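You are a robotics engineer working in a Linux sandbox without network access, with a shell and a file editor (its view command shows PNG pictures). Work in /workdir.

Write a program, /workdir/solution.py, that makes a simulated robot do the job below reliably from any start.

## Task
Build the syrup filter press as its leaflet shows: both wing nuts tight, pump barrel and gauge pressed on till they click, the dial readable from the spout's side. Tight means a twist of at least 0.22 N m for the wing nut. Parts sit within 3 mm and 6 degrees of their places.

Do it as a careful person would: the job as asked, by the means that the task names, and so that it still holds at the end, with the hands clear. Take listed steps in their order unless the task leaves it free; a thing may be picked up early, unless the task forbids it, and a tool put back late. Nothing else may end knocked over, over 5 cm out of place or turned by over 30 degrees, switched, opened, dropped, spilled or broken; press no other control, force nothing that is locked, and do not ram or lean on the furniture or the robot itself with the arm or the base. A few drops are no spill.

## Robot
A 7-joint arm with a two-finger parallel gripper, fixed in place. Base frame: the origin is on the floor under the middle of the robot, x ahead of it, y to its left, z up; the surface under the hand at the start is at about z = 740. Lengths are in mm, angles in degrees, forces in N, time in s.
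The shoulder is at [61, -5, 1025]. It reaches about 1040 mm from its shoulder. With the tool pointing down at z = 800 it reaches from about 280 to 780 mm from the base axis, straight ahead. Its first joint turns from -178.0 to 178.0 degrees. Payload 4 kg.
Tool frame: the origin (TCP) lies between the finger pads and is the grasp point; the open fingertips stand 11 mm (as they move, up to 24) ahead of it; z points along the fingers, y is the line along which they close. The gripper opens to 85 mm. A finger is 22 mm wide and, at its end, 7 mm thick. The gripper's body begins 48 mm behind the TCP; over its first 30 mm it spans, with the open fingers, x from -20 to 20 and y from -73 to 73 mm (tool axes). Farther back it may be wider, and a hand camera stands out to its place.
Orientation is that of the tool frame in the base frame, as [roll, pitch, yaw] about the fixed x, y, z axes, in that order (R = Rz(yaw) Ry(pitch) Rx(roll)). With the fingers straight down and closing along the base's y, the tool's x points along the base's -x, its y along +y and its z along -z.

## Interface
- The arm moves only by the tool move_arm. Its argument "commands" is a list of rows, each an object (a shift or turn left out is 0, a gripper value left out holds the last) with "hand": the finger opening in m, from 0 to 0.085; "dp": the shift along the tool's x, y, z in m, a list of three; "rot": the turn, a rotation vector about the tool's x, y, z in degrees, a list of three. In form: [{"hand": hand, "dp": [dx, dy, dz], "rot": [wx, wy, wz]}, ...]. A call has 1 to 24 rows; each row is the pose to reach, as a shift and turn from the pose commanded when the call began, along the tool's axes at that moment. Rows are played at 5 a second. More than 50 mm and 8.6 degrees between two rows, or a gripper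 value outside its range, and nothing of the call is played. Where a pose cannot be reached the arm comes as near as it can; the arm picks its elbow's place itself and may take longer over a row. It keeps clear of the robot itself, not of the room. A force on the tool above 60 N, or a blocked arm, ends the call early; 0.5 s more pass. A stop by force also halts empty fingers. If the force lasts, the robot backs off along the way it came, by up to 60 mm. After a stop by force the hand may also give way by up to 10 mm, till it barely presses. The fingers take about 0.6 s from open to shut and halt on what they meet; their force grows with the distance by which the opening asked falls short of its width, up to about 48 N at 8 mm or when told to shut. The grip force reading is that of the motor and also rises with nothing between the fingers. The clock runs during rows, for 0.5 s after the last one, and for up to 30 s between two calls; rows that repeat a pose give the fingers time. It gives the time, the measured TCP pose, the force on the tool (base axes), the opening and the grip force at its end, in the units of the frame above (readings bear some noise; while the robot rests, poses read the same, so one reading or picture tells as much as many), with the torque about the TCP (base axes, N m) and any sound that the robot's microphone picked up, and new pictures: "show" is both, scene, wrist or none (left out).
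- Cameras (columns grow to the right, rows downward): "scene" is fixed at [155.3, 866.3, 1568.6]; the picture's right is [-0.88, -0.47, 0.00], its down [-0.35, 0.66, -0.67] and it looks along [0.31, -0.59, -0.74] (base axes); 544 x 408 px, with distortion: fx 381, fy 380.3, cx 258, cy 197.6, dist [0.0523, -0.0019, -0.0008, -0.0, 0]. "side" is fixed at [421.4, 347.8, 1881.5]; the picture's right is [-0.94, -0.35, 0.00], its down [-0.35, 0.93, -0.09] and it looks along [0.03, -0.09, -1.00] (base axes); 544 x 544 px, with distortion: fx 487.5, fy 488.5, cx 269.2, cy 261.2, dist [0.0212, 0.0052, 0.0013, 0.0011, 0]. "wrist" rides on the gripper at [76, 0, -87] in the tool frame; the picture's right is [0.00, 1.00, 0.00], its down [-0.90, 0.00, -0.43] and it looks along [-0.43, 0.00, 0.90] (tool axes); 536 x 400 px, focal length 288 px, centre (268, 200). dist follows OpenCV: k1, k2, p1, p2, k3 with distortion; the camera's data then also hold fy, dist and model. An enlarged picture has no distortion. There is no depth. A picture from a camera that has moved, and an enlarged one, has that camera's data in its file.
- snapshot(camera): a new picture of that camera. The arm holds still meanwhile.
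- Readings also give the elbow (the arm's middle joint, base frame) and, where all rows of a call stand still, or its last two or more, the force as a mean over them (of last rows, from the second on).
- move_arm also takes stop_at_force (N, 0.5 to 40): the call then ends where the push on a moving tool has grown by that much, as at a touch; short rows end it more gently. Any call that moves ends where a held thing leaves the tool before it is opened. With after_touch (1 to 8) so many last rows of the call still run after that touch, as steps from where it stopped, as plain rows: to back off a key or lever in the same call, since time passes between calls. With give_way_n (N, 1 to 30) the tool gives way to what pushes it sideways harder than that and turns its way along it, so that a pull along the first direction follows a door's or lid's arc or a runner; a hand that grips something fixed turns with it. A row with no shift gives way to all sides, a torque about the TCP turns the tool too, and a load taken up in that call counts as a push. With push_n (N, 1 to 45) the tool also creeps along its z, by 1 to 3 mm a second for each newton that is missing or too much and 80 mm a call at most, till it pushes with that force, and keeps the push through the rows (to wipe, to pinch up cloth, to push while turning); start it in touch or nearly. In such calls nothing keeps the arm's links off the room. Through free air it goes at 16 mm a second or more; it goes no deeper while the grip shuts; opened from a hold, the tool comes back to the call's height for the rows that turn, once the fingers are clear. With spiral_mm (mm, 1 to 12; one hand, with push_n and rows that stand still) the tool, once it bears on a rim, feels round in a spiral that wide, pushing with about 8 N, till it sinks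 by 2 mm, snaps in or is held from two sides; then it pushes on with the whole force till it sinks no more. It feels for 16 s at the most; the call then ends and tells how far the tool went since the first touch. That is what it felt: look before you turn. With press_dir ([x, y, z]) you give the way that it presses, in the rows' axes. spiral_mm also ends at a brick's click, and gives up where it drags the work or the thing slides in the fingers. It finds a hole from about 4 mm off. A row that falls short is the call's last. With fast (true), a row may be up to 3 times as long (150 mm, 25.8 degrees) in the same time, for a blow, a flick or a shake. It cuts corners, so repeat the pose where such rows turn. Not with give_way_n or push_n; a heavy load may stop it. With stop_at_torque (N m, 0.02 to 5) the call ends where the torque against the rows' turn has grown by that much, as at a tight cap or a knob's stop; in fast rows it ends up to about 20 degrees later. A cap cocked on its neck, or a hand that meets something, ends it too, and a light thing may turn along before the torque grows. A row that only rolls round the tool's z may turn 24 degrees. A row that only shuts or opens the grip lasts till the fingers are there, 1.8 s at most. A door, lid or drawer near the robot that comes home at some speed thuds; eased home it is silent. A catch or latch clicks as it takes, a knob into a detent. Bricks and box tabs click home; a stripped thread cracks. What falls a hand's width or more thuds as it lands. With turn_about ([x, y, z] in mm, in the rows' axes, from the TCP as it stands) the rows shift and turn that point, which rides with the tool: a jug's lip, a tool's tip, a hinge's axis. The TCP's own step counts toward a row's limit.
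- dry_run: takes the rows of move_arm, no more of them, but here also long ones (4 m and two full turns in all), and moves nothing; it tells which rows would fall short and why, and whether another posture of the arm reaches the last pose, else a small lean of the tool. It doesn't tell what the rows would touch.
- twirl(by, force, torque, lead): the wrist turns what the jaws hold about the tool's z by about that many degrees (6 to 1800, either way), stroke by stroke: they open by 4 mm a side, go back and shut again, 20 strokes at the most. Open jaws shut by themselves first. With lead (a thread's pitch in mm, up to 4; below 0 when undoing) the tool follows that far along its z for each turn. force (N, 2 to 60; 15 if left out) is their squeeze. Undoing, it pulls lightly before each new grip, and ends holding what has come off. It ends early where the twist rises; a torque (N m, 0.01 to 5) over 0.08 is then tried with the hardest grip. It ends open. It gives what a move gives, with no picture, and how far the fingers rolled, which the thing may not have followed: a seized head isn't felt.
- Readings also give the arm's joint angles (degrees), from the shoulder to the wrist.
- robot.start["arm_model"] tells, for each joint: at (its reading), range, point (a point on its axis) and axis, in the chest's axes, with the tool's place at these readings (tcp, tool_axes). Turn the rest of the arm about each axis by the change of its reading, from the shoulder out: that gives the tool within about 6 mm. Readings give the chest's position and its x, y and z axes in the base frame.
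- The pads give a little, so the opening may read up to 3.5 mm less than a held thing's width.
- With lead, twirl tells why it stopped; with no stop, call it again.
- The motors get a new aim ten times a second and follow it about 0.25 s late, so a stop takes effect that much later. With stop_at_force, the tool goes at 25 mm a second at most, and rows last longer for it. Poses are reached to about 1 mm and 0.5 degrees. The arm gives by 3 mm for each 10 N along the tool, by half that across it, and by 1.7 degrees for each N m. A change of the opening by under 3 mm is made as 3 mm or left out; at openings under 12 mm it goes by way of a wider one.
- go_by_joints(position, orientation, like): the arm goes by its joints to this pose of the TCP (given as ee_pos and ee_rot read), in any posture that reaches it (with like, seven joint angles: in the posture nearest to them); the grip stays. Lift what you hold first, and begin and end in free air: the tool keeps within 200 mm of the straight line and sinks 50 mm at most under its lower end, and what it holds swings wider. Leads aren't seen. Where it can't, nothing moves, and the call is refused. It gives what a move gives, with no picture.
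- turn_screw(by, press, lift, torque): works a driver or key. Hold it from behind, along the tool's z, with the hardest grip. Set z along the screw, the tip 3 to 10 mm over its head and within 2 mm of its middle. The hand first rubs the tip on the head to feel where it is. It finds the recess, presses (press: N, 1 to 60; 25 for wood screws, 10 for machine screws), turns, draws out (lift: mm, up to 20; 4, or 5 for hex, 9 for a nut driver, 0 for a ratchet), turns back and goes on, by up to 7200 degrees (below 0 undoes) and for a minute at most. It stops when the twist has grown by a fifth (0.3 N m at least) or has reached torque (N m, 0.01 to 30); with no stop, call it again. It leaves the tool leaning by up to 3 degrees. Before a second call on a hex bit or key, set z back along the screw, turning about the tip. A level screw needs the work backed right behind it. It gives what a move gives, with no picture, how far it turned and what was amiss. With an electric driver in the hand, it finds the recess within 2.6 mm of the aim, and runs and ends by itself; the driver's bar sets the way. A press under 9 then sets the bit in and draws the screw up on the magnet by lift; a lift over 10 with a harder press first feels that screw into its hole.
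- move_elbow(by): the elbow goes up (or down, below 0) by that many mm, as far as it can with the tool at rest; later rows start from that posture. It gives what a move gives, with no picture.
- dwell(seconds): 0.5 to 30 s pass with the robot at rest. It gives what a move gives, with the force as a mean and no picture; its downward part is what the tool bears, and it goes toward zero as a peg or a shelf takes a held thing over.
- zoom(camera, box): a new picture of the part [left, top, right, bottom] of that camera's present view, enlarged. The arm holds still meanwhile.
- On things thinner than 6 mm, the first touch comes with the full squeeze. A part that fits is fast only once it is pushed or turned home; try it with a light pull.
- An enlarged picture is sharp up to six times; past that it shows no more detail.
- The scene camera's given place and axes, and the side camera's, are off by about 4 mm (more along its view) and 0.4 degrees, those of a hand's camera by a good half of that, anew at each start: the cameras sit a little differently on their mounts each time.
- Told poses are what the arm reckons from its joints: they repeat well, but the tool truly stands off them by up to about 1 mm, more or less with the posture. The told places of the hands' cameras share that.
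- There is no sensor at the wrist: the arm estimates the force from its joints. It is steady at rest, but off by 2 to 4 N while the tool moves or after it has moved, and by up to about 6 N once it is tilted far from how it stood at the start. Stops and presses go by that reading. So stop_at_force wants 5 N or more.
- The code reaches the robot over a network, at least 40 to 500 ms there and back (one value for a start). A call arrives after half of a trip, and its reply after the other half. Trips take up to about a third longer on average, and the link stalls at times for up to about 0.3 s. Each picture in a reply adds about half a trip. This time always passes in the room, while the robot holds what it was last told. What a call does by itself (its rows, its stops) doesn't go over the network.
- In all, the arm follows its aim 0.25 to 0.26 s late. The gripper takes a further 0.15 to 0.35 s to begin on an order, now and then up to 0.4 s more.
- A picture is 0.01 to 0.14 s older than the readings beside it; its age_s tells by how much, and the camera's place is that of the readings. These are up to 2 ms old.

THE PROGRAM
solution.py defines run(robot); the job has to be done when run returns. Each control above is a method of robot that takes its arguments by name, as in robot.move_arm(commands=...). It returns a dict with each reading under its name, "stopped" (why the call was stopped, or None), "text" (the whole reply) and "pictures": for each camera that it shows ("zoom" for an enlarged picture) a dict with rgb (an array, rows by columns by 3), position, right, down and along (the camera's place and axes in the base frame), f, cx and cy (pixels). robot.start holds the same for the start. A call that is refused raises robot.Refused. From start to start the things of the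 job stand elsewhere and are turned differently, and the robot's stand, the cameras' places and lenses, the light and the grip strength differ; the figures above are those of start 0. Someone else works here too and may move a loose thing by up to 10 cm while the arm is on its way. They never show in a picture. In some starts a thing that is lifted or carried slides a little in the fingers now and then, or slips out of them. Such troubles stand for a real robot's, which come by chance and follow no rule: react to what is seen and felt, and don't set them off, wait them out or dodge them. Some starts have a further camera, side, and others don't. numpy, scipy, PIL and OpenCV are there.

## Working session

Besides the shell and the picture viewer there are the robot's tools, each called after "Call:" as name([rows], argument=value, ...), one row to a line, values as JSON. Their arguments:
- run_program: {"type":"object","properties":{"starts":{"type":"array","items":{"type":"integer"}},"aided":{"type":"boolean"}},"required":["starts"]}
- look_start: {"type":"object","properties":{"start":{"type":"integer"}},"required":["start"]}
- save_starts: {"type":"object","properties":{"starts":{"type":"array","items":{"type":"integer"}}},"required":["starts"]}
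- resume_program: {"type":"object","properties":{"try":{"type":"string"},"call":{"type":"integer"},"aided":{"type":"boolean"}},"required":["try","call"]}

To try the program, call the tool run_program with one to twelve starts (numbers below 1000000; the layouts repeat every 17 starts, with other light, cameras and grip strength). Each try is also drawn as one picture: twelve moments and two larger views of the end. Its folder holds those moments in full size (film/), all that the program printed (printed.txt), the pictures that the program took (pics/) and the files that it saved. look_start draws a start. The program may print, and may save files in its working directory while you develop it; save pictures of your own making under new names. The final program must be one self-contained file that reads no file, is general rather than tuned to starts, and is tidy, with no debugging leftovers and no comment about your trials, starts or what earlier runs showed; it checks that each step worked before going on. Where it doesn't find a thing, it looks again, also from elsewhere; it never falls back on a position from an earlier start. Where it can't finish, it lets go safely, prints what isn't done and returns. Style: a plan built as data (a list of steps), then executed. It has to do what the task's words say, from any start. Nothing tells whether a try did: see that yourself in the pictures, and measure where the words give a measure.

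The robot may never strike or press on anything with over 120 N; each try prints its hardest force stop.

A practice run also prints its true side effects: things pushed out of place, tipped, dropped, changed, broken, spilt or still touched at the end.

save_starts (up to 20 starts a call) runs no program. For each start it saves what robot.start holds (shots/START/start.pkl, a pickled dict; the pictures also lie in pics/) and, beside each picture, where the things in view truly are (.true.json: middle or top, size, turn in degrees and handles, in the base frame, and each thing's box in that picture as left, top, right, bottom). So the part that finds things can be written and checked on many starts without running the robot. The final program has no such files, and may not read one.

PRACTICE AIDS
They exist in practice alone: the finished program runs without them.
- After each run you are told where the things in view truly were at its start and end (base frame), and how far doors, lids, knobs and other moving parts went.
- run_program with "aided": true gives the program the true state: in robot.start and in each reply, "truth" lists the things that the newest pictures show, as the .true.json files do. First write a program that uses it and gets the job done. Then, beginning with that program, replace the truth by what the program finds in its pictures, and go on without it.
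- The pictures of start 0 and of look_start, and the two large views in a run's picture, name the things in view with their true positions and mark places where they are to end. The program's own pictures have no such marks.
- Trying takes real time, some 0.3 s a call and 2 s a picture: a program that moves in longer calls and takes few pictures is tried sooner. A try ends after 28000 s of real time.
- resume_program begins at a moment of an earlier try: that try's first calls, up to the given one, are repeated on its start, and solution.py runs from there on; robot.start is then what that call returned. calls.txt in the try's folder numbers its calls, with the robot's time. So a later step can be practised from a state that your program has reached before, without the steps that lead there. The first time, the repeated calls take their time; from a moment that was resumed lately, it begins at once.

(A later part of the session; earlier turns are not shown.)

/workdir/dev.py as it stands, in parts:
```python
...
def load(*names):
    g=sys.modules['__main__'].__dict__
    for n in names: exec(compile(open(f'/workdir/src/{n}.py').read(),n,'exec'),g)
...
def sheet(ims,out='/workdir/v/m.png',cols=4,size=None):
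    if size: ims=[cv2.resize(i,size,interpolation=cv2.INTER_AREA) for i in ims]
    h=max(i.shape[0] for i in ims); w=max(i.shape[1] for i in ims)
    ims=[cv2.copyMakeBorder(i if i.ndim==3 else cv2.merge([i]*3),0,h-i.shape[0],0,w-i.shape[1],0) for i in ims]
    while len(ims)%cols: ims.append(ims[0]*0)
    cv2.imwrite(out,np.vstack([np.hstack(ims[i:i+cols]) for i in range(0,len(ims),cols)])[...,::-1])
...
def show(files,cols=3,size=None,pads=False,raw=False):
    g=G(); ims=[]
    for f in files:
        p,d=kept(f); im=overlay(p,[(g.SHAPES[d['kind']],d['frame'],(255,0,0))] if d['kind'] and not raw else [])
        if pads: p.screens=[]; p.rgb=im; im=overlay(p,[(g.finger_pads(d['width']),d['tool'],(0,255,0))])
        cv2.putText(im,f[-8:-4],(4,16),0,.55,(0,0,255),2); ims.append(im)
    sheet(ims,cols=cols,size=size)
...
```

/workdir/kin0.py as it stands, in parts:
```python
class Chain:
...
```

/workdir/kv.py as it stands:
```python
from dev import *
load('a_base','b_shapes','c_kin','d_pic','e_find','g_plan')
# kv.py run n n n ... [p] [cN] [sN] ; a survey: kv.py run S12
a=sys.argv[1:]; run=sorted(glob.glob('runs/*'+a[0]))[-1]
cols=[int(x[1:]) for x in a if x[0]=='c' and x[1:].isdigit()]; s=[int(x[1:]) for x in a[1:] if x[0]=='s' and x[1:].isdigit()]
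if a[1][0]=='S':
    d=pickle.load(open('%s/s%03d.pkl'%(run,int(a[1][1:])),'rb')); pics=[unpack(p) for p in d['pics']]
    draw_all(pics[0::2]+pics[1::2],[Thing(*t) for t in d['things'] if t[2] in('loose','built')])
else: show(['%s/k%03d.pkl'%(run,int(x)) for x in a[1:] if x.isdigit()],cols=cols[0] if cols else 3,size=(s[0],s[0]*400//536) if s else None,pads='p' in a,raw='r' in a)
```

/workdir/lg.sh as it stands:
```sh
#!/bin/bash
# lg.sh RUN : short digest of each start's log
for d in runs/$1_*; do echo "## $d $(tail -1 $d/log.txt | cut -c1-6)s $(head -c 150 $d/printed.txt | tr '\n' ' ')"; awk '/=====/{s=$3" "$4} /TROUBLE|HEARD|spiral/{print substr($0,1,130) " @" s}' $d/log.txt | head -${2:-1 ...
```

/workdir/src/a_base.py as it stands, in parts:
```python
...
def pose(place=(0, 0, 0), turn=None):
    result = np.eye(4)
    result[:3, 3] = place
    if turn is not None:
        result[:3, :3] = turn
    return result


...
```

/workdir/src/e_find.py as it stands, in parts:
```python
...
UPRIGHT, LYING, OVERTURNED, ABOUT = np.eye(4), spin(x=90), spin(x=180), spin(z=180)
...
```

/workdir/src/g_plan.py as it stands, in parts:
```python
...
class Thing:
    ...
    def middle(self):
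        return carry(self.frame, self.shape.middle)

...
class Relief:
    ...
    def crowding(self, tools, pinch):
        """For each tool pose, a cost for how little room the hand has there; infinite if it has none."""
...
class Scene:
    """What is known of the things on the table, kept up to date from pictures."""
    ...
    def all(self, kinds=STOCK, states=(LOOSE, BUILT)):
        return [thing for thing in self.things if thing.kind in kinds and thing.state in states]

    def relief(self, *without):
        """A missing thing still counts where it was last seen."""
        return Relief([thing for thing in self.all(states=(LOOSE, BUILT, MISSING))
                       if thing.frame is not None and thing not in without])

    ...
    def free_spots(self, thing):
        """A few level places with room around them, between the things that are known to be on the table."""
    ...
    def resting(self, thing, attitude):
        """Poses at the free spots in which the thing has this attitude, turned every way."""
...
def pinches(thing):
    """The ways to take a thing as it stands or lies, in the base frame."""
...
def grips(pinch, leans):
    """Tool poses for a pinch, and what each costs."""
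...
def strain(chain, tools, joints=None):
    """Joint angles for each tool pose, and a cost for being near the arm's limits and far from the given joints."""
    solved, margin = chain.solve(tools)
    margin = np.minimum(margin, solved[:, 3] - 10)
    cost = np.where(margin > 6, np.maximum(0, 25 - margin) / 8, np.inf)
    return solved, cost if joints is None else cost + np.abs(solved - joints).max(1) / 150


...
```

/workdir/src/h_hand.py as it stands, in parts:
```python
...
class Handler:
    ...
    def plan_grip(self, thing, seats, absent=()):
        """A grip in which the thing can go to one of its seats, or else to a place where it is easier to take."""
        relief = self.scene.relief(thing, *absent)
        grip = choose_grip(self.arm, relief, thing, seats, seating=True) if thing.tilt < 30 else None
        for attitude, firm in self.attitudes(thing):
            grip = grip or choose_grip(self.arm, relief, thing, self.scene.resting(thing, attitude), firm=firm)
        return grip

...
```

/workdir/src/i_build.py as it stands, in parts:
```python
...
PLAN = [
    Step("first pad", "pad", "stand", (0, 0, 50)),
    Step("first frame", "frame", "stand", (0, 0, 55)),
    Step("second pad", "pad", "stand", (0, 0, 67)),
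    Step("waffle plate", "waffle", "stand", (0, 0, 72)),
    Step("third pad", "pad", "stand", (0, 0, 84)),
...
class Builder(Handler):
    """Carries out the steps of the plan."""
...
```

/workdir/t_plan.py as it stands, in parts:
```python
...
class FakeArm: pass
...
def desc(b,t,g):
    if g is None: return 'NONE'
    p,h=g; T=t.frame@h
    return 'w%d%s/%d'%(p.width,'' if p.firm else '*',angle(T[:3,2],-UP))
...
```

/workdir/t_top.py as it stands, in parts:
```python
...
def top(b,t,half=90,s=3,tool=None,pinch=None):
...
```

```bash
cd /workdir; for s in 17 20 21; do tail -7 runs/016_start$s/log.txt | cut -c1-150; echo; done; ./lg.sh 016 30 | cut -c1-150; awk '/first wing nut/{p=1} p' runs/016_start18/log.txt | cut -c1-130 | head -50
```

```text
  121 at grip None [-0.5 0.0 -0.0] [-2.5 -1.3 1.6]
  123 gripped 58.00 49.30 [-2.0 -0.9 1.3]
  124 held frame 0.88 [-0.4 -0.1 0.2] [-0.2 -0.7 0.2] k15
  132 measure stand 0.41 [-0.4 -2.1 0.3] [-0.0 -0.0 0.0] k16
  134 held frame 0.71 [0.3 0.2 -0.0] [-0.2 -0.1 -0.2] k17
  138 over [-0.8 0.2 2.5] [0.3 0.1 -0.1] [-2.1 -1.0 -1.0]
  140 slide TOUCH [0.3 0.5 63.9] [-1.7 3.3 -2.1]

  270 at grip None [0.3 -0.1 0.7] [0.8 0.0 -0.1]
  272 gripped 58.00 40.40 [1.4 -0.7 0.5]
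  273 held waffle 0.88 [0.0 -0.2 0.5] [-0.2 0.8 -0.1] k41
  279 measure stand 0.48 [-0.5 0.2 -0.2] [0.0 -0.0 -0.0] k42
  281 held waffle 0.92 [-0.1 0.0 0.1] [0.2 -0.0 0.0] k43
  286 over [-0.4 0.2 3.2] [0.1 0.0 0.3] [0.3 -0.2 -2.2]
  288 slide TOUCH [0.6 0.1 42.8] [-0.6 -1.4 -2.3]

  218 at grip None [0.1 0.1 0.2] [2.7 0.4 -0.8]
  220 gripped 57.90 55.50 [1.4 -0.9 0.6]
  221 held pad 0.88 [-0.3 -0.1 0.2] [-0.1 -0.1 -0.1] k24
  226 measure stand 0.48 [-0.2 0.0 0.3] [0.1 0.0 0.0] k25
  228 held pad 0.86 [0.2 -0.0 -0.2] [-0.5 -0.0 0.0] k26
  233 over [0.4 0.4 2.9] [0.1 0.2 0.2] [1.8 0.7 0.0]
  235 slide TOUCH [0.5 0.7 52.2] [2.6 0.8 0.4]

## runs/016_start17   140 s Traceback (most recent call last):   File "<frozen runpy>", line 203, in _run_module_as_main   File "<frozen runpy>", line
## runs/016_start18  2098 s Stopped, as the nut was not found. Not done: first wing nut, second wing nut, gauge, pump barrel, plunger. 
  245 spiral it sank and bears again, or is h [0.2 2.0 -0.6] [0.7 2.0 -0.6] @second pad
  480 spiral it sank and bears again, or is h [-1.8 -1.8 4.0] [2.4 1.1 -0.2] @fourth pad
  847 TROUBLE the first wing nut does not stay in its place @first wing
 1144 TROUBLE the first wing nut does not stay in its place @first wing
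 1441 TROUBLE the fingers missed the nut @first wing
 1710 TROUBLE the nut was not found @first wing
 1904 TROUBLE the nut was not found @first wing
 2098 TROUBLE the nut was not found @first wing
## runs/016_start19  1617 s Stopped, as the second wing nut does not stay in its place. Not done: second wing nut, gauge, pump barrel, plunger. 
  193 TROUBLE the arm was stopped on its way: the held thing left the tool; the commanded pose is now the measured one @second pad
  344 TROUBLE the pad slipped out of the fingers @third pad
  493 spiral it sank and bears again, or is h [-2.1 0.5 2.7] [-1.7 -0.8 2.8] @fourth pad
  898 TROUBLE the fingers missed the nut @second wing
  930 TROUBLE the fingers missed the nut @second wing
  965 TROUBLE the arm was stopped: stopped in row 3: the held thing left the tool; the commanded pose is now the measured one @second wing
 1169 TROUBLE the arm was stopped: stopped in row 5: the held thing left the tool; the commanded pose is now the measured one @second wing
 1394 TROUBLE the second wing nut does not stay in its place @second wing
 1617 TROUBLE the second wing nut does not stay in its place @second wing
## runs/016_start20   288 s Traceback (most recent call last):   File "<frozen runpy>", line 203, in _run_module_as_main   File "<frozen runpy>", line
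  141 TROUBLE the arm was stopped: stopped in row 6: the held thing left the tool; the commanded pose is now the measured one @first frame
## runs/016_start21   235 s Traceback (most recent call last):   File "<frozen runpy>", line 203, in _run_module_as_main   File "<frozen runpy>", line
  552 ===== first wing nut
  568 search nut 0.52 [537.0 482.6 754.2] 89.49 k74 k75
  568   tray 0.39 [-1.3 -0.6 -0.1]
  568 sits first wing nut [165.5 272.9 -108.0] 89.49 89.49
  568 grip nut 38 True slant 30.00 [1.0 15.3 25.0]
  579 measure nut 0.50 [0.4 0.1 0.2] [-5.4 -2.8 1.9] k76
  579 grip nut 38 True slant 0.00 [2.4 15.6 10.3]
  583 measure nut 0.55 [0.6 0.4 -0.5] [-0.5 0.2 0.3] k77
  588 at grip None [-0.2 0.4 0.1] [1.2 2.0 -0.7]
  590 gripped 37.70 34.60 [1.7 -0.8 -0.2]
  592 held nut 0.63 [-4.5 -0.1 3.3] [2.6 3.6 -1.9] k78
  595 held nut 0.69 [0.6 0.1 -0.7] [3.0 -1.4 -0.8] k79
  601 down None [0.0 0.6 -3.1] [-1.3 1.0 1.1] slant 2.88
  610 search nut 0.60 [489.6 394.3 754.0] 91.67 k80 k81
  610   tray 0.37 [0.2 2.8 0.1]
  610 sits first wing nut [118.1 184.7 -108.2] 91.67 91.67
  610 grip nut 38 True slant 0.00 [5.0 15.0 15.5]
  614 measure nut 0.76 [0.6 -0.7 -2.1] [1.1 -0.2 0.7] k82
  614 grip nut 38 True slant 0.00 [5.3 17.0 15.6]
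  617 measure nut 0.74 [0.8 -0.2 -0.1] [0.2 0.0 0.1] k83
  623 at grip None [-0.5 -0.3 0.3] [-1.1 2.4 -1.3]
  625 gripped 37.20 34.90 [-1.1 2.5 -1.3]
  626 held nut 0.73 [-1.0 -0.4 0.0] [0.7 0.4 -1.0] k84
  630 held nut 0.73 [0.0 0.0 -0.0] [0.0 0.0 -0.0] k85
  635 down TOUCH [-0.1 0.5 -3.2] [-1.2 0.1 -0.5] slant 0.22
  644 search nut 0.64 [490.7 396.1 753.3] 91.14 k86 k87
  644   tray 0.37 [-0.1 -0.1 0.0]
  644 sits first wing nut [119.2 186.5 -108.8] 91.14 91.14
  644 grip nut 38 True slant 0.00 [5.8 16.8 15.6]
  649 measure nut 0.68 [0.3 0.0 -0.8] [0.5 -0.1 0.1] k88
  649 grip nut 38 True slant 0.00 [5.6 16.9 15.7]
  652 measure nut 0.73 [0.5 -0.1 -0.3] [0.3 -0.2 0.1] k89
  658 at grip None [-0.7 0.5 0.1] [-0.7 1.2 -1.7]
  659 gripped 37.70 33.90 [-2.0 0.2 -1.4]
  661 held nut 0.74 [-1.4 0.3 0.6] [-0.5 -0.0 -0.1] k90
  664 held nut 0.74 [-0.0 0.0 0.0] [-0.3 -0.0 -0.2] k91
  670 down None [-0.3 -0.1 -3.3] [-0.4 0.2 2.4] slant 0.32
  678 search nut 0.63 [489.2 395.8 754.1] 91.62 k92 k93
  678   tray 0.38 [-0.1 0.1 0.0]
  678 sits first wing nut [117.7 186.1 -108.1] 91.62 91.62
  678 grip nut 38 True slant 0.00 [5.0 15.0 15.6]
  683 measure nut 0.68 [0.6 0.0 -1.1] [0.4 0.3 0.2] k94
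  683 grip nut 38 True slant 0.00 [5.6 16.9 15.7]
  686 measure nut 0.73 [0.4 -0.6 -0.5] [0.2 -0.1 0.1] k95
  692 at grip None [-0.2 0.6 -0.0] [1.7 1.5 -3.0]
  694 gripped 37.70 34.50 [1.9 1.3 -2.7]
  696 held nut 0.73 [-1.4 0.4 0.8] [-0.4 0.4 -0.6] k96
  698 held nut 0.73 [-0.0 0.0 0.1] [-0.1 0.0 -0.1] k97
  704 down TOUCH [0.1 -0.1 -3.4] [-2.0 1.4 0.2] slant 0.42
  712 search nut 0.67 [489.9 395.7 753.1] 91.15 k98 k99
```

```bash
cd /workdir; awk '/second wing nut/{p=1} p' runs/016_start19/log.txt | grep -v "tray\|sits" | cut -c1-130 | head -75;
```

```text
  841 ===== second wing nut
  849 search nut 0.65 [581.8 507.8 754.2] 89.60 k100 k101
  849 grip nut 11 False slant 0.00 [19.1 18.3 24.1]
  853 measure nut 0.62 [-0.0 0.1 -0.2] [-0.6 -0.9 0.1] k102
  853 grip nut 11 False slant 0.00 [19.4 18.2 24.0]
  856 measure nut 0.59 [-0.3 -0.2 -0.7] [-0.1 0.2 -0.1] k103
  860 at grip None [-0.0 0.1 0.1] [-0.2 -0.8 2.1]
  862 gripped 12.00 40.90 [-0.5 -0.5 0.9]
  863 held nut 0.60 [0.3 0.3 1.7] [0.8 -0.7 3.8] k104
  866 held nut 0.71 [-0.3 0.3 0.8] [2.3 0.0 2.3] k105
  871 down None [0.8 0.2 -3.6] [-0.7 -0.6 3.7] slant 1.87
  878 search nut 0.59 [431.5 476.7 753.6] 89.10 k106 k107
  878 grip nut 38 True slant 35.00 [5.0 13.5 31.4]
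  889 measure nut 0.58 [-0.1 0.2 0.5] [-0.5 1.0 0.3] k108
  889 grip nut 38 True slant 30.00 [5.1 14.3 30.4]
  891 measure nut 0.72 [0.5 1.3 -0.4] [0.7 0.1 0.7] k109
  895 at grip None [-0.9 -0.1 -0.3] [-1.5 -0.2 0.5]
  898    STOP move_arm stopped in row 1: the held thing left the tool; the commanded pose is now the measured one
  898 gripped 28.30 0.00 [-2.0 0.3 -0.1]
  898 TROUBLE the fingers missed the nut
  914   gone nut 0.37 [427.4 467.7 753.9]
  914 search nut 0.51 [433.2 484.3 755.3] 94.39
  917 search nut 0.48 [434.9 485.0 753.4] 91.24 k110 k111
  917 grip nut 38 True slant 30.00 [3.7 15.2 29.6]
  920 measure nut 0.42 [0.1 0.3 -0.0] [-2.0 -6.3 -1.8] k112
  920 grip nut 38 True slant 30.00 [5.1 14.3 30.3]
  923 measure nut 0.49 [-0.4 0.9 -0.0] [0.3 0.6 0.6] k113
  927 at grip None [-0.5 -0.3 -0.8] [0.3 -0.4 2.3]
  928 gripped 29.60 0.10 [-0.8 -2.3 5.8]
  930 TROUBLE the fingers missed the nut
  945   gone nut 0.49 [436.1 474.8 753.6]
  945 search nut 0.48 [429.6 494.5 751.4] 92.71
  948 search nut 0.56 [429.8 493.7 753.6] 90.66 k114 k115
  948 grip nut 38 True slant 35.00 [4.8 13.9 26.0]
  955 measure nut 0.33 [0.1 0.1 0.5] [-0.7 -1.7 -0.6] k116
  955 grip nut 38 True slant 30.00 [4.7 12.7 24.1]
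  958 measure nut 0.25 [-0.7 0.8 -0.5] [-0.4 0.7 0.5] k117
  962 at grip None [-1.4 -0.4 -2.3] [-1.5 -0.4 4.8]
  964 gripped 37.60 46.60 [-0.7 1.5 6.7]
  965    STOP move_arm stopped in row 3: the held thing left the tool; the commanded pose is now the measured one
  965 TROUBLE the arm was stopped: stopped in row 3: the held thing left the tool; the commanded pose is now the measured one
  980 search nut 0.48 [432.2 483.4 753.9] 92.95
  983 search nut 0.45 [429.2 482.1 752.5] 90.96 k118 k119
  983 grip nut 38 True slant 30.00 [-0.9 15.5 29.6]
  991 measure nut 0.35 [0.3 -0.3 1.0] [-1.0 1.1 1.4] k120
  991 grip nut 38 True slant 35.00 [-1.2 14.7 25.9]
  993 measure nut 0.24 [-0.3 0.6 -0.1] [-0.1 0.1 1.3] k121
  998 at grip None [-1.4 -0.1 -1.6] [-1.3 -1.2 6.4]
  999 gripped 38.70 38.70 [-1.3 -0.2 6.1]
 1000 held nut 0.40 [-6.0 -1.3 0.7] [1.0 -15.9 -1.4] k122
 1003 held nut 0.58 [1.0 -0.1 -2.5] [2.1 -12.6 1.7] k123
 1007 down TOUCH [0.2 0.2 -0.5] [-0.2 -0.3 2.7] slant 22.72
 1017 search nut 0.67 [423.0 466.0 757.9] 117.80 k124 k125
 1017 grip nut 38 True slant 0.00 [0.1 15.7 7.7]
 1024 measure nut 0.69 [0.1 0.1 0.6] [0.6 -0.3 -0.2] k126
 1024 grip nut 38 True slant 0.00 [0.3 15.7 7.7]
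 1027 measure nut 0.83 [0.1 -0.0 -0.2] [0.1 0.1 -0.1] k127
 1031 at grip None [0.1 0.1 -0.5] [-1.5 -0.9 1.7]
 1033 gripped 38.00 47.70 [-3.4 -0.7 0.3]
 1035 held nut 0.70 [-0.7 -0.0 -0.0] [-0.3 -1.0 -0.0] k128
 1037 held nut 0.70 [-0.4 0.1 0.5] [-0.1 0.0 -0.2] k129
 1041 down TOUCH [0.7 0.1 1.7] [-2.7 -0.3 1.2] slant 0.40
 1048 search nut 0.68 [422.6 465.8 758.4] 117.75 k130 k131
 1048 grip nut 38 True slant 0.00 [-0.1 15.8 7.7]
 1052 measure nut 0.71 [0.1 -0.0 0.6] [0.5 -0.4 -0.1] k132
 1052 grip nut 38 True slant 0.00 [0.1 15.8 7.7]
 1054 measure nut 0.82 [-0.2 0.2 -0.3] [0.3 0.2 -0.1] k133
 1059 at grip None [-0.5 -0.2 0.0] [-1.1 -0.8 1.5]
 1061 gripped 38.00 46.90 [-1.1 1.4 0.8]
 1062 held nut 0.70 [-0.4 -0.3 0.6] [0.2 -1.1 -0.3] k134
 1064 held nut 0.70 [0.1 0.0 -0.0] [0.1 -0.0 -0.1] k135
 1069 down TOUCH [-0.1 -0.2 1.8] [-0.9 -1.6 2.5] slant 0.14
 1076 search nut 0.70 [421.3 466.1 757.5] 117.82 k136 k137
 1076 grip nut 38 True slant 0.00 [-0.0 15.7 7.7]
 1079 measure nut 0.72 [0.2 0.0 0.6] [0.4 -0.2 -0.2] k138
```

```bash
cd /workdir; export OMP_NUM_THREADS=1; cat > t_cp.py <<'E'
exec(open('t_top.py').read().split("if __name__=='__main__':\n    ims")[0])
def from_cp(f):
    st=pickle.load(open(f,'rb')); b=Builder.__new__(Builder); b.scene=Scene(); b.held=b.pinch=b.in_hand=None
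    for t,(k,F,s) in zip(b.scene.things,st['things']): t.frame,t.state=F,s
    b.parts={PLAN[i]:b.scene.things[j] for i,j in st['parts'].items()}
    b.arm=FakeArm(); b.arm.chain=Chain.__new__(Chain); b.arm.chain.__dict__=st['chain']; b.arm.joints=np.array(st['reading']['joint angles'])
    return b
def kframe(run,n): return pickle.load(open('%s/k%03d.pkl'%(run,n),'rb'))['frame']
E
python3 - <<'E'
exec(open('t_cp.py').read())
r='runs/016_start18'; b=from_cp(r+'/cp_8.pkl')
t=max(b.scene.all(('nut',)),key=lambda t:t.middle[1]); t.frame=kframe(r,83); print(t.frame)
print(b.scene.free_spots(t), len(b.scene.resting(t,UPRIGHT)), len(b.scene.resting(t,pose(turn=t.frame[:3,:3]))))
g=b.plan_grip(t,()); print(desc(b,t,g))
R=b.scene.relief(t)
for p in pinches(t)[:1]:
    tools,costs=grips(p,(0,-20,20,-30,30,40,45,50,60)); print(R.crowding(tools,p), strain(b.arm.chain,tools)[1])
sheet([top(b,t,150,2)],cols=1)
E
```

```text
[[ -0.53   0.15  -0.83 491.  ]
 [ -0.79   0.26   0.55 393.44]
 [  0.3    0.96  -0.02 751.78]
 [  0.     0.     0.     1.  ]]
[array([483.  , 399.  , 745.48]), array([378.  , 400.  , 745.25]), array([379.  , 470.  , 745.25]), array([560., 246., 740.])] 48 48
w38/0
[inf  0. inf inf inf inf inf inf inf inf inf inf inf inf inf inf inf inf inf  0. inf inf inf inf inf inf inf inf inf inf inf inf inf inf inf inf] [0.   0.   0.   0.   0.   0.   0.   0.   0.   0.   0.   0.   0.   0.   0.01 0.04 1.33 1.37 0.   0.   0.   0.   0.   0.   0.   0.   0.   0.   0.   0.   0.   0.   0.
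 0.   0.   0.  ]
```

```bash
cd /workdir; export OMP_NUM_THREADS=1; python3 - <<'E'
from dev import *
load('a_base','b_shapes','c_kin','d_pic','e_find','g_plan')
show(['runs/016_start19/k%03d.pkl'%n for n in (106,108,109,113,117,121,122,123,124,127)]+['runs/016_start18/k%03d.pkl'%n for n in (83,84)],cols=4,size=(402,300))
E
```

```text
(no output)
```

View /workdir/v/m.png

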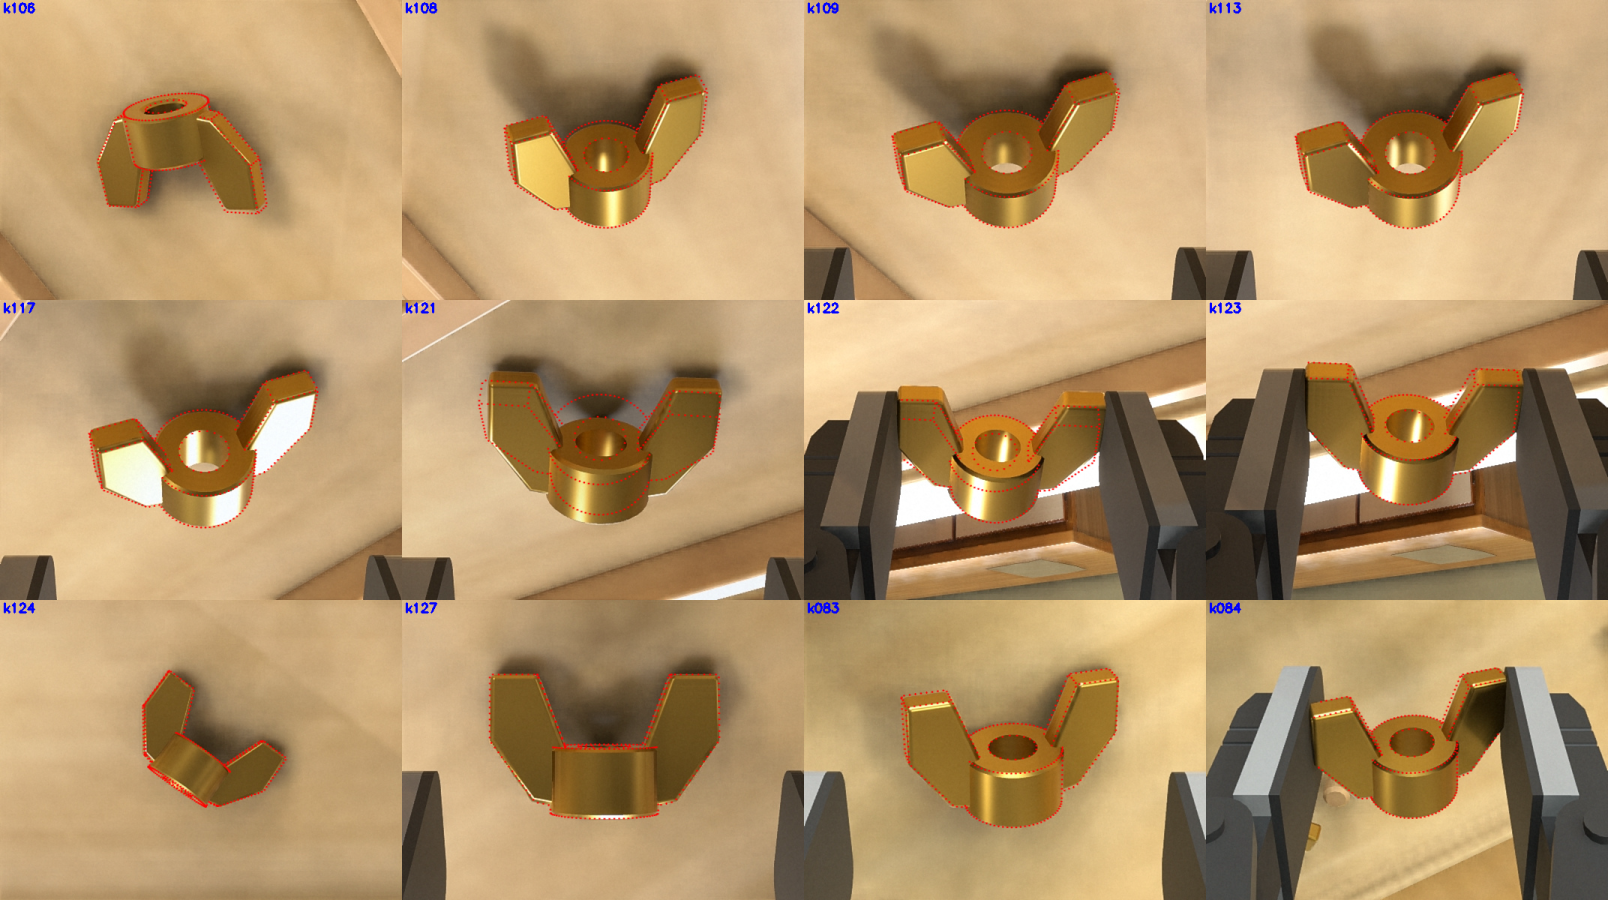

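```bash
cd /workdir; awk '$1>1430' runs/016_start18/log.txt | grep -v "tray\|sits" | cut -c1-110 | head -24; echo; awk '$1>178 && $1<250 || $1>325 && $1<400' runs/016_start19/log.txt | grep -v "tray\|sits" | cut -c1-110; echo;  awk '$1>120 && $1<175' runs/016_start20/log.txt | grep -v "tray\|sits" | cut -c1-110
```

```text
 1431 measure nut 0.47 [0.0 -0.1 -0.7] [0.2 0.5 0.0] k215
 1437 at grip None [-0.2 0.6 -0.4] [-0.8 1.2 -1.3]
 1439    STOP move_arm stopped in row 1: the held thing left the tool; the commanded pose is now the measured 
 1439 gripped 29.10 0.80 [1.3 1.3 -1.1]
 1441 TROUBLE the fingers missed the nut
 1453   gone nut 0.54 [484.1 403.6 753.3]
 1453 search nut 0.16 [490.7 402.6 753.6] 47.96
 1453 search nut 0.16 [490.7 402.6 753.6] 47.96
 1457 search nut 0.09 [490.9 396.2 755.6] 56.57
 1457 search nut 0.09 [490.9 396.2 755.6] 56.57
 1457 search nut 0.07 [489.0 401.4 754.0] 54.02 k216 k217
 1468 search nut 0.40 [488.2 399.4 756.5] 93.34
 1468 search nut 0.40 [488.2 399.4 756.5] 93.34
 1472 search nut 0.15 [485.7 396.5 756.1] 84.50 k218 k219
 1481 search nut 0.47 [487.4 399.8 756.2] 95.76
 1485 search nut 0.49 [487.0 395.1 750.9] 95.46 k220 k221
 1485 grip nut 11 False slant 0.00 [1.6 28.1 2.8]
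 1497 measure nut 0.31 [0.1 0.3 0.0] [2.5 -0.3 1.0] k222
 1497 grip nut 11 False slant 0.00 [0.6 28.2 3.5]
 1500 measure nut 0.30 [-0.5 -0.3 -0.0] [0.1 -0.0 -0.2] k223
 1506 at grip None [-0.4 0.2 -0.0] [0.4 3.4 -1.1]
 1507 gripped 11.70 33.70 [-0.1 -0.6 1.7]
 1509 held nut 0.78 [-1.0 1.1 -1.4] [-0.1 -0.0 0.7] k224
 1512 held nut 0.81 [0.1 0.0 -0.1] [0.0 0.1 0.1] k225

  180 measure pad 0.90 [-0.3 -0.0 -0.5] [0.2 0.3 0.0] k23
  185 at grip None [-0.1 -0.3 0.6] [-0.5 -0.1 2.2]
  186 gripped 58.00 46.60 [-1.0 -1.0 2.4]
  188 held pad 0.85 [-0.2 -0.5 0.5] [-0.6 -0.1 -0.2] k24
  193    STOP go_by_joints the held thing left the tool; the commanded pose is now the measured one
  193 TROUBLE the arm was stopped on its way: the held thing left the tool; the commanded pose is now the meas
  200 search pad 0.85 [386.6 243.1 756.6] 4.84
  205 search pad 0.82 [386.5 244.2 752.9] 11.45 k25 k26
  211 search pad 0.84 [386.4 243.9 752.9] 11.83 k27 k28
  211 grip pad 58.00 True slant 11.59 [-0.6 0.0 17.4]
  214 measure pad 0.86 [-0.1 0.0 0.7] [-0.4 -0.2 -0.0] k29
  214 grip pad 58.00 True slant 15.22 [-3.1 0.0 17.1]
  216 measure pad 0.90 [0.0 0.5 -0.2] [0.1 0.0 0.0] k30
  220 at grip None [-0.5 -0.0 0.2] [-2.1 -0.7 0.8]
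  222 gripped 58.00 47.40 [-2.0 0.0 1.2]
  224 held pad 0.80 [-0.1 -0.1 0.3] [0.1 0.1 -0.0] k31
  228 measure stand 0.45 [-0.2 0.2 -0.1] [-0.0 0.0 0.4] k32
  230 held pad 0.81 [-0.0 0.1 -0.1] [0.4 -0.2 0.1] k33
  235 over [0.2 -0.2 3.1] [-0.2 -0.2 0.1] [-1.0 0.1 2.4]
  240 slide None [0.7 0.3 1.3] [-2.0 -1.6 11.4]
  247 search pad 0.81 [492.2 177.4 807.3] 0.28 k34 k35
  247 CHECKPOINT 3 call 168 cpu 97
  247 ===== waffle plate
  327 held pad 0.72 [0.2 0.7 0.8] [0.4 -0.1 -0.1] k49
  337 measure stand 0.53 [-0.0 0.2 -0.2] [-0.0 0.1 -0.1] k50
  339 held pad 0.86 [0.3 -0.3 -0.6] [-0.1 -0.2 0.1] k51
  343 over [-0.3 -0.2 3.4] [-0.0 0.2 0.2] [-0.7 -0.4 1.3]
  344    STOP move_arm stopped in row 7: the held thing left the tool; the commanded pose is now the measured 
  344 TROUBLE the pad slipped out of the fingers
  353   gone stand 0.54 [491.9 177.4 810.5]
  353 search stand 0.08 [494.0 177.8 741.7] 0.19
  353 search pad 0.61 [493.2 178.0 827.5] 1.40
  353 search stand 0.03 [492.6 177.5 739.7] 0.04
  358 search pad 0.22 [493.5 177.5 825.0] 0.68 k52 k53
  367   gone nut 0.55 [558.8 356.0 755.3]
  367 search stand 0.08 [492.0 177.7 742.2] 0.22
  367 search pad 0.70 [493.3 177.5 825.7] 0.47
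  367 search nut 0.12 [557.8 356.0 743.5] 3.31
  367 search stand 0.05 [492.5 177.7 741.3] 0.25
  367 search nut 0.12 [557.8 356.0 743.5] 3.31
  374 search pad 0.58 [494.0 177.4 825.2] 1.95 k54 k55
  374 CHECKPOINT 5 call 253 cpu 121
  374 ===== second frame
  376 search stand 0.66 [492.8 177.4 739.9] 0.11
  376 search nut 0.38 [557.6 356.2 741.7] 1.21
  376 search nut 0.38 [557.6 356.2 741.7] 1.21
  383 search stand 0.60 [492.8 177.3 739.7] 0.17 k56 k57
  383 search frame 0.68 [376.6 16.0 753.2] 1.25

  123 measure frame 0.82 [-0.1 -0.1 -0.1] [-0.2 0.0 0.0] k13
  123 grip frame 58.00 True slant 0.76 [1.2 0.0 23.4]
  125 measure frame 0.87 [0.1 -0.1 -0.2] [-0.2 0.1 -0.1] k14
  130 at grip None [0.3 -0.1 -0.2] [0.4 -1.5 -0.2]
  131 gripped 58.00 33.40 [0.2 -1.3 0.0]
  133 held frame 0.87 [-0.2 -0.2 -0.1] [-0.3 0.1 -0.0] k15
  139 measure stand 0.45 [-1.7 0.9 1.6] [0.0 0.0 -0.1] k16
  141    STOP move_arm stopped in row 6: the held thing left the tool; the commanded pose is now the measured 
  141 TROUBLE the arm was stopped: stopped in row 6: the held thing left the tool; the commanded pose is now t
  149 search leaflet 0.03 [74.8 684.3 740.0] 0.02
  149 search frame 0.58 [434.8 458.7 747.9] 11.61
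  149 search leaflet 0.03 [74.8 684.3 740.0] 0.02
  155 search frame 0.64 [435.3 458.6 747.2] 12.08 k17 k18
  159 search leaflet 0.00 [452.4 567.2 740.0] 0.00
  159 search leaflet 0.00 [452.4 567.2 740.0] 0.00
  161 search frame 0.78 [435.4 458.3 747.8] 12.18 k19 k20
  161 search frame 0.44 [425.0 306.7 755.2] 1.31
  161 grip frame 58.00 True slant 12.11 [0.4 0.0 23.4]
  165 measure frame 0.84 [0.2 0.0 0.5] [0.0 -0.3 0.0] k21
  165 grip frame 58.00 True slant 11.88 [0.4 -0.0 23.4]
  167 measure frame 0.88 [-0.1 -0.2 -0.2] [-0.1 -0.2 -0.0] k22
  172 at grip None [-0.3 -0.4 0.5] [-0.6 0.6 0.6]
  173 gripped 58.00 33.20 [-0.7 -0.4 2.3]
```

```bash
cd /workdir; export OMP_NUM_THREADS=1; awk '$1>1512' runs/016_start18/log.txt | grep -v "tray\|sits" | cut -c1-90 | head -22; head -24 runs/016_start20/log.txt | cut -c1-80 | grep -n "leaflet\|stock"; python3 kv.py 016_start18 215 216 218 220 223 226 227 228 c4 s402; cp v/m.png v/a.png; python3 kv.py 016_start20 S1
```

```text
 1517 down None [-0.2 0.2 -4.1] [0.8 0.4 -0.1] slant 0.22
 1526 search nut 0.24 [490.5 395.4 749.5] 92.67 k226 k227
 1536 search nut 0.15 [491.7 403.2 757.5] 52.94
 1536 search nut 0.15 [491.7 403.2 757.5] 52.94
 1539 search nut 0.06 [491.1 395.9 747.9] 78.96
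 1539 search nut 0.06 [491.1 395.9 747.9] 78.96
 1539 search nut 0.07 [491.0 399.1 756.3] 51.67 k228 k229
 1550 search nut 0.48 [490.1 394.5 749.5] 97.16
 1553 search nut 0.17 [488.9 395.7 752.7] 108.24 k230 k231
 1582 search nut 0.24 [490.8 396.7 754.1] 99.97
 1582 search nut 0.24 [490.8 396.7 754.1] 99.97
 1582 search nut 0.24 [490.8 396.7 754.1] 99.97
 1582 stock s232 []
 1600   gone nut 0.54 [482.0 403.9 752.2]
 1600 search nut 0.12 [488.3 398.2 755.8] 117.55
 1600 search nut 0.12 [488.3 398.2 755.8] 117.55
 1603 search nut 0.17 [491.4 402.5 756.0] 44.04
 1603 search nut 0.17 [491.4 402.5 756.0] 44.04
 1603 search nut 0.17 [488.9 397.9 758.5] 119.97 k233 k234
 1614 search nut 0.16 [491.3 393.1 755.5] 50.91
 1614 search nut 0.16 [491.3 393.1 755.5] 50.91
 1618 search nut 0.27 [486.5 394.9 751.6] 51.32
7:   29 search leaflet 0.09 [565.4 652.6 740.2] 0.02
19:   29 search leaflet 0.09 [565.4 652.6 740.2] 0.02
21:   29 search leaflet 0.09 [565.4 652.6 740.2] 0.02
22:   29 stock s1 ['leaflet']
24:   67 search leaflet 0.00 [364.6 506.5 740.0] 0.00
```

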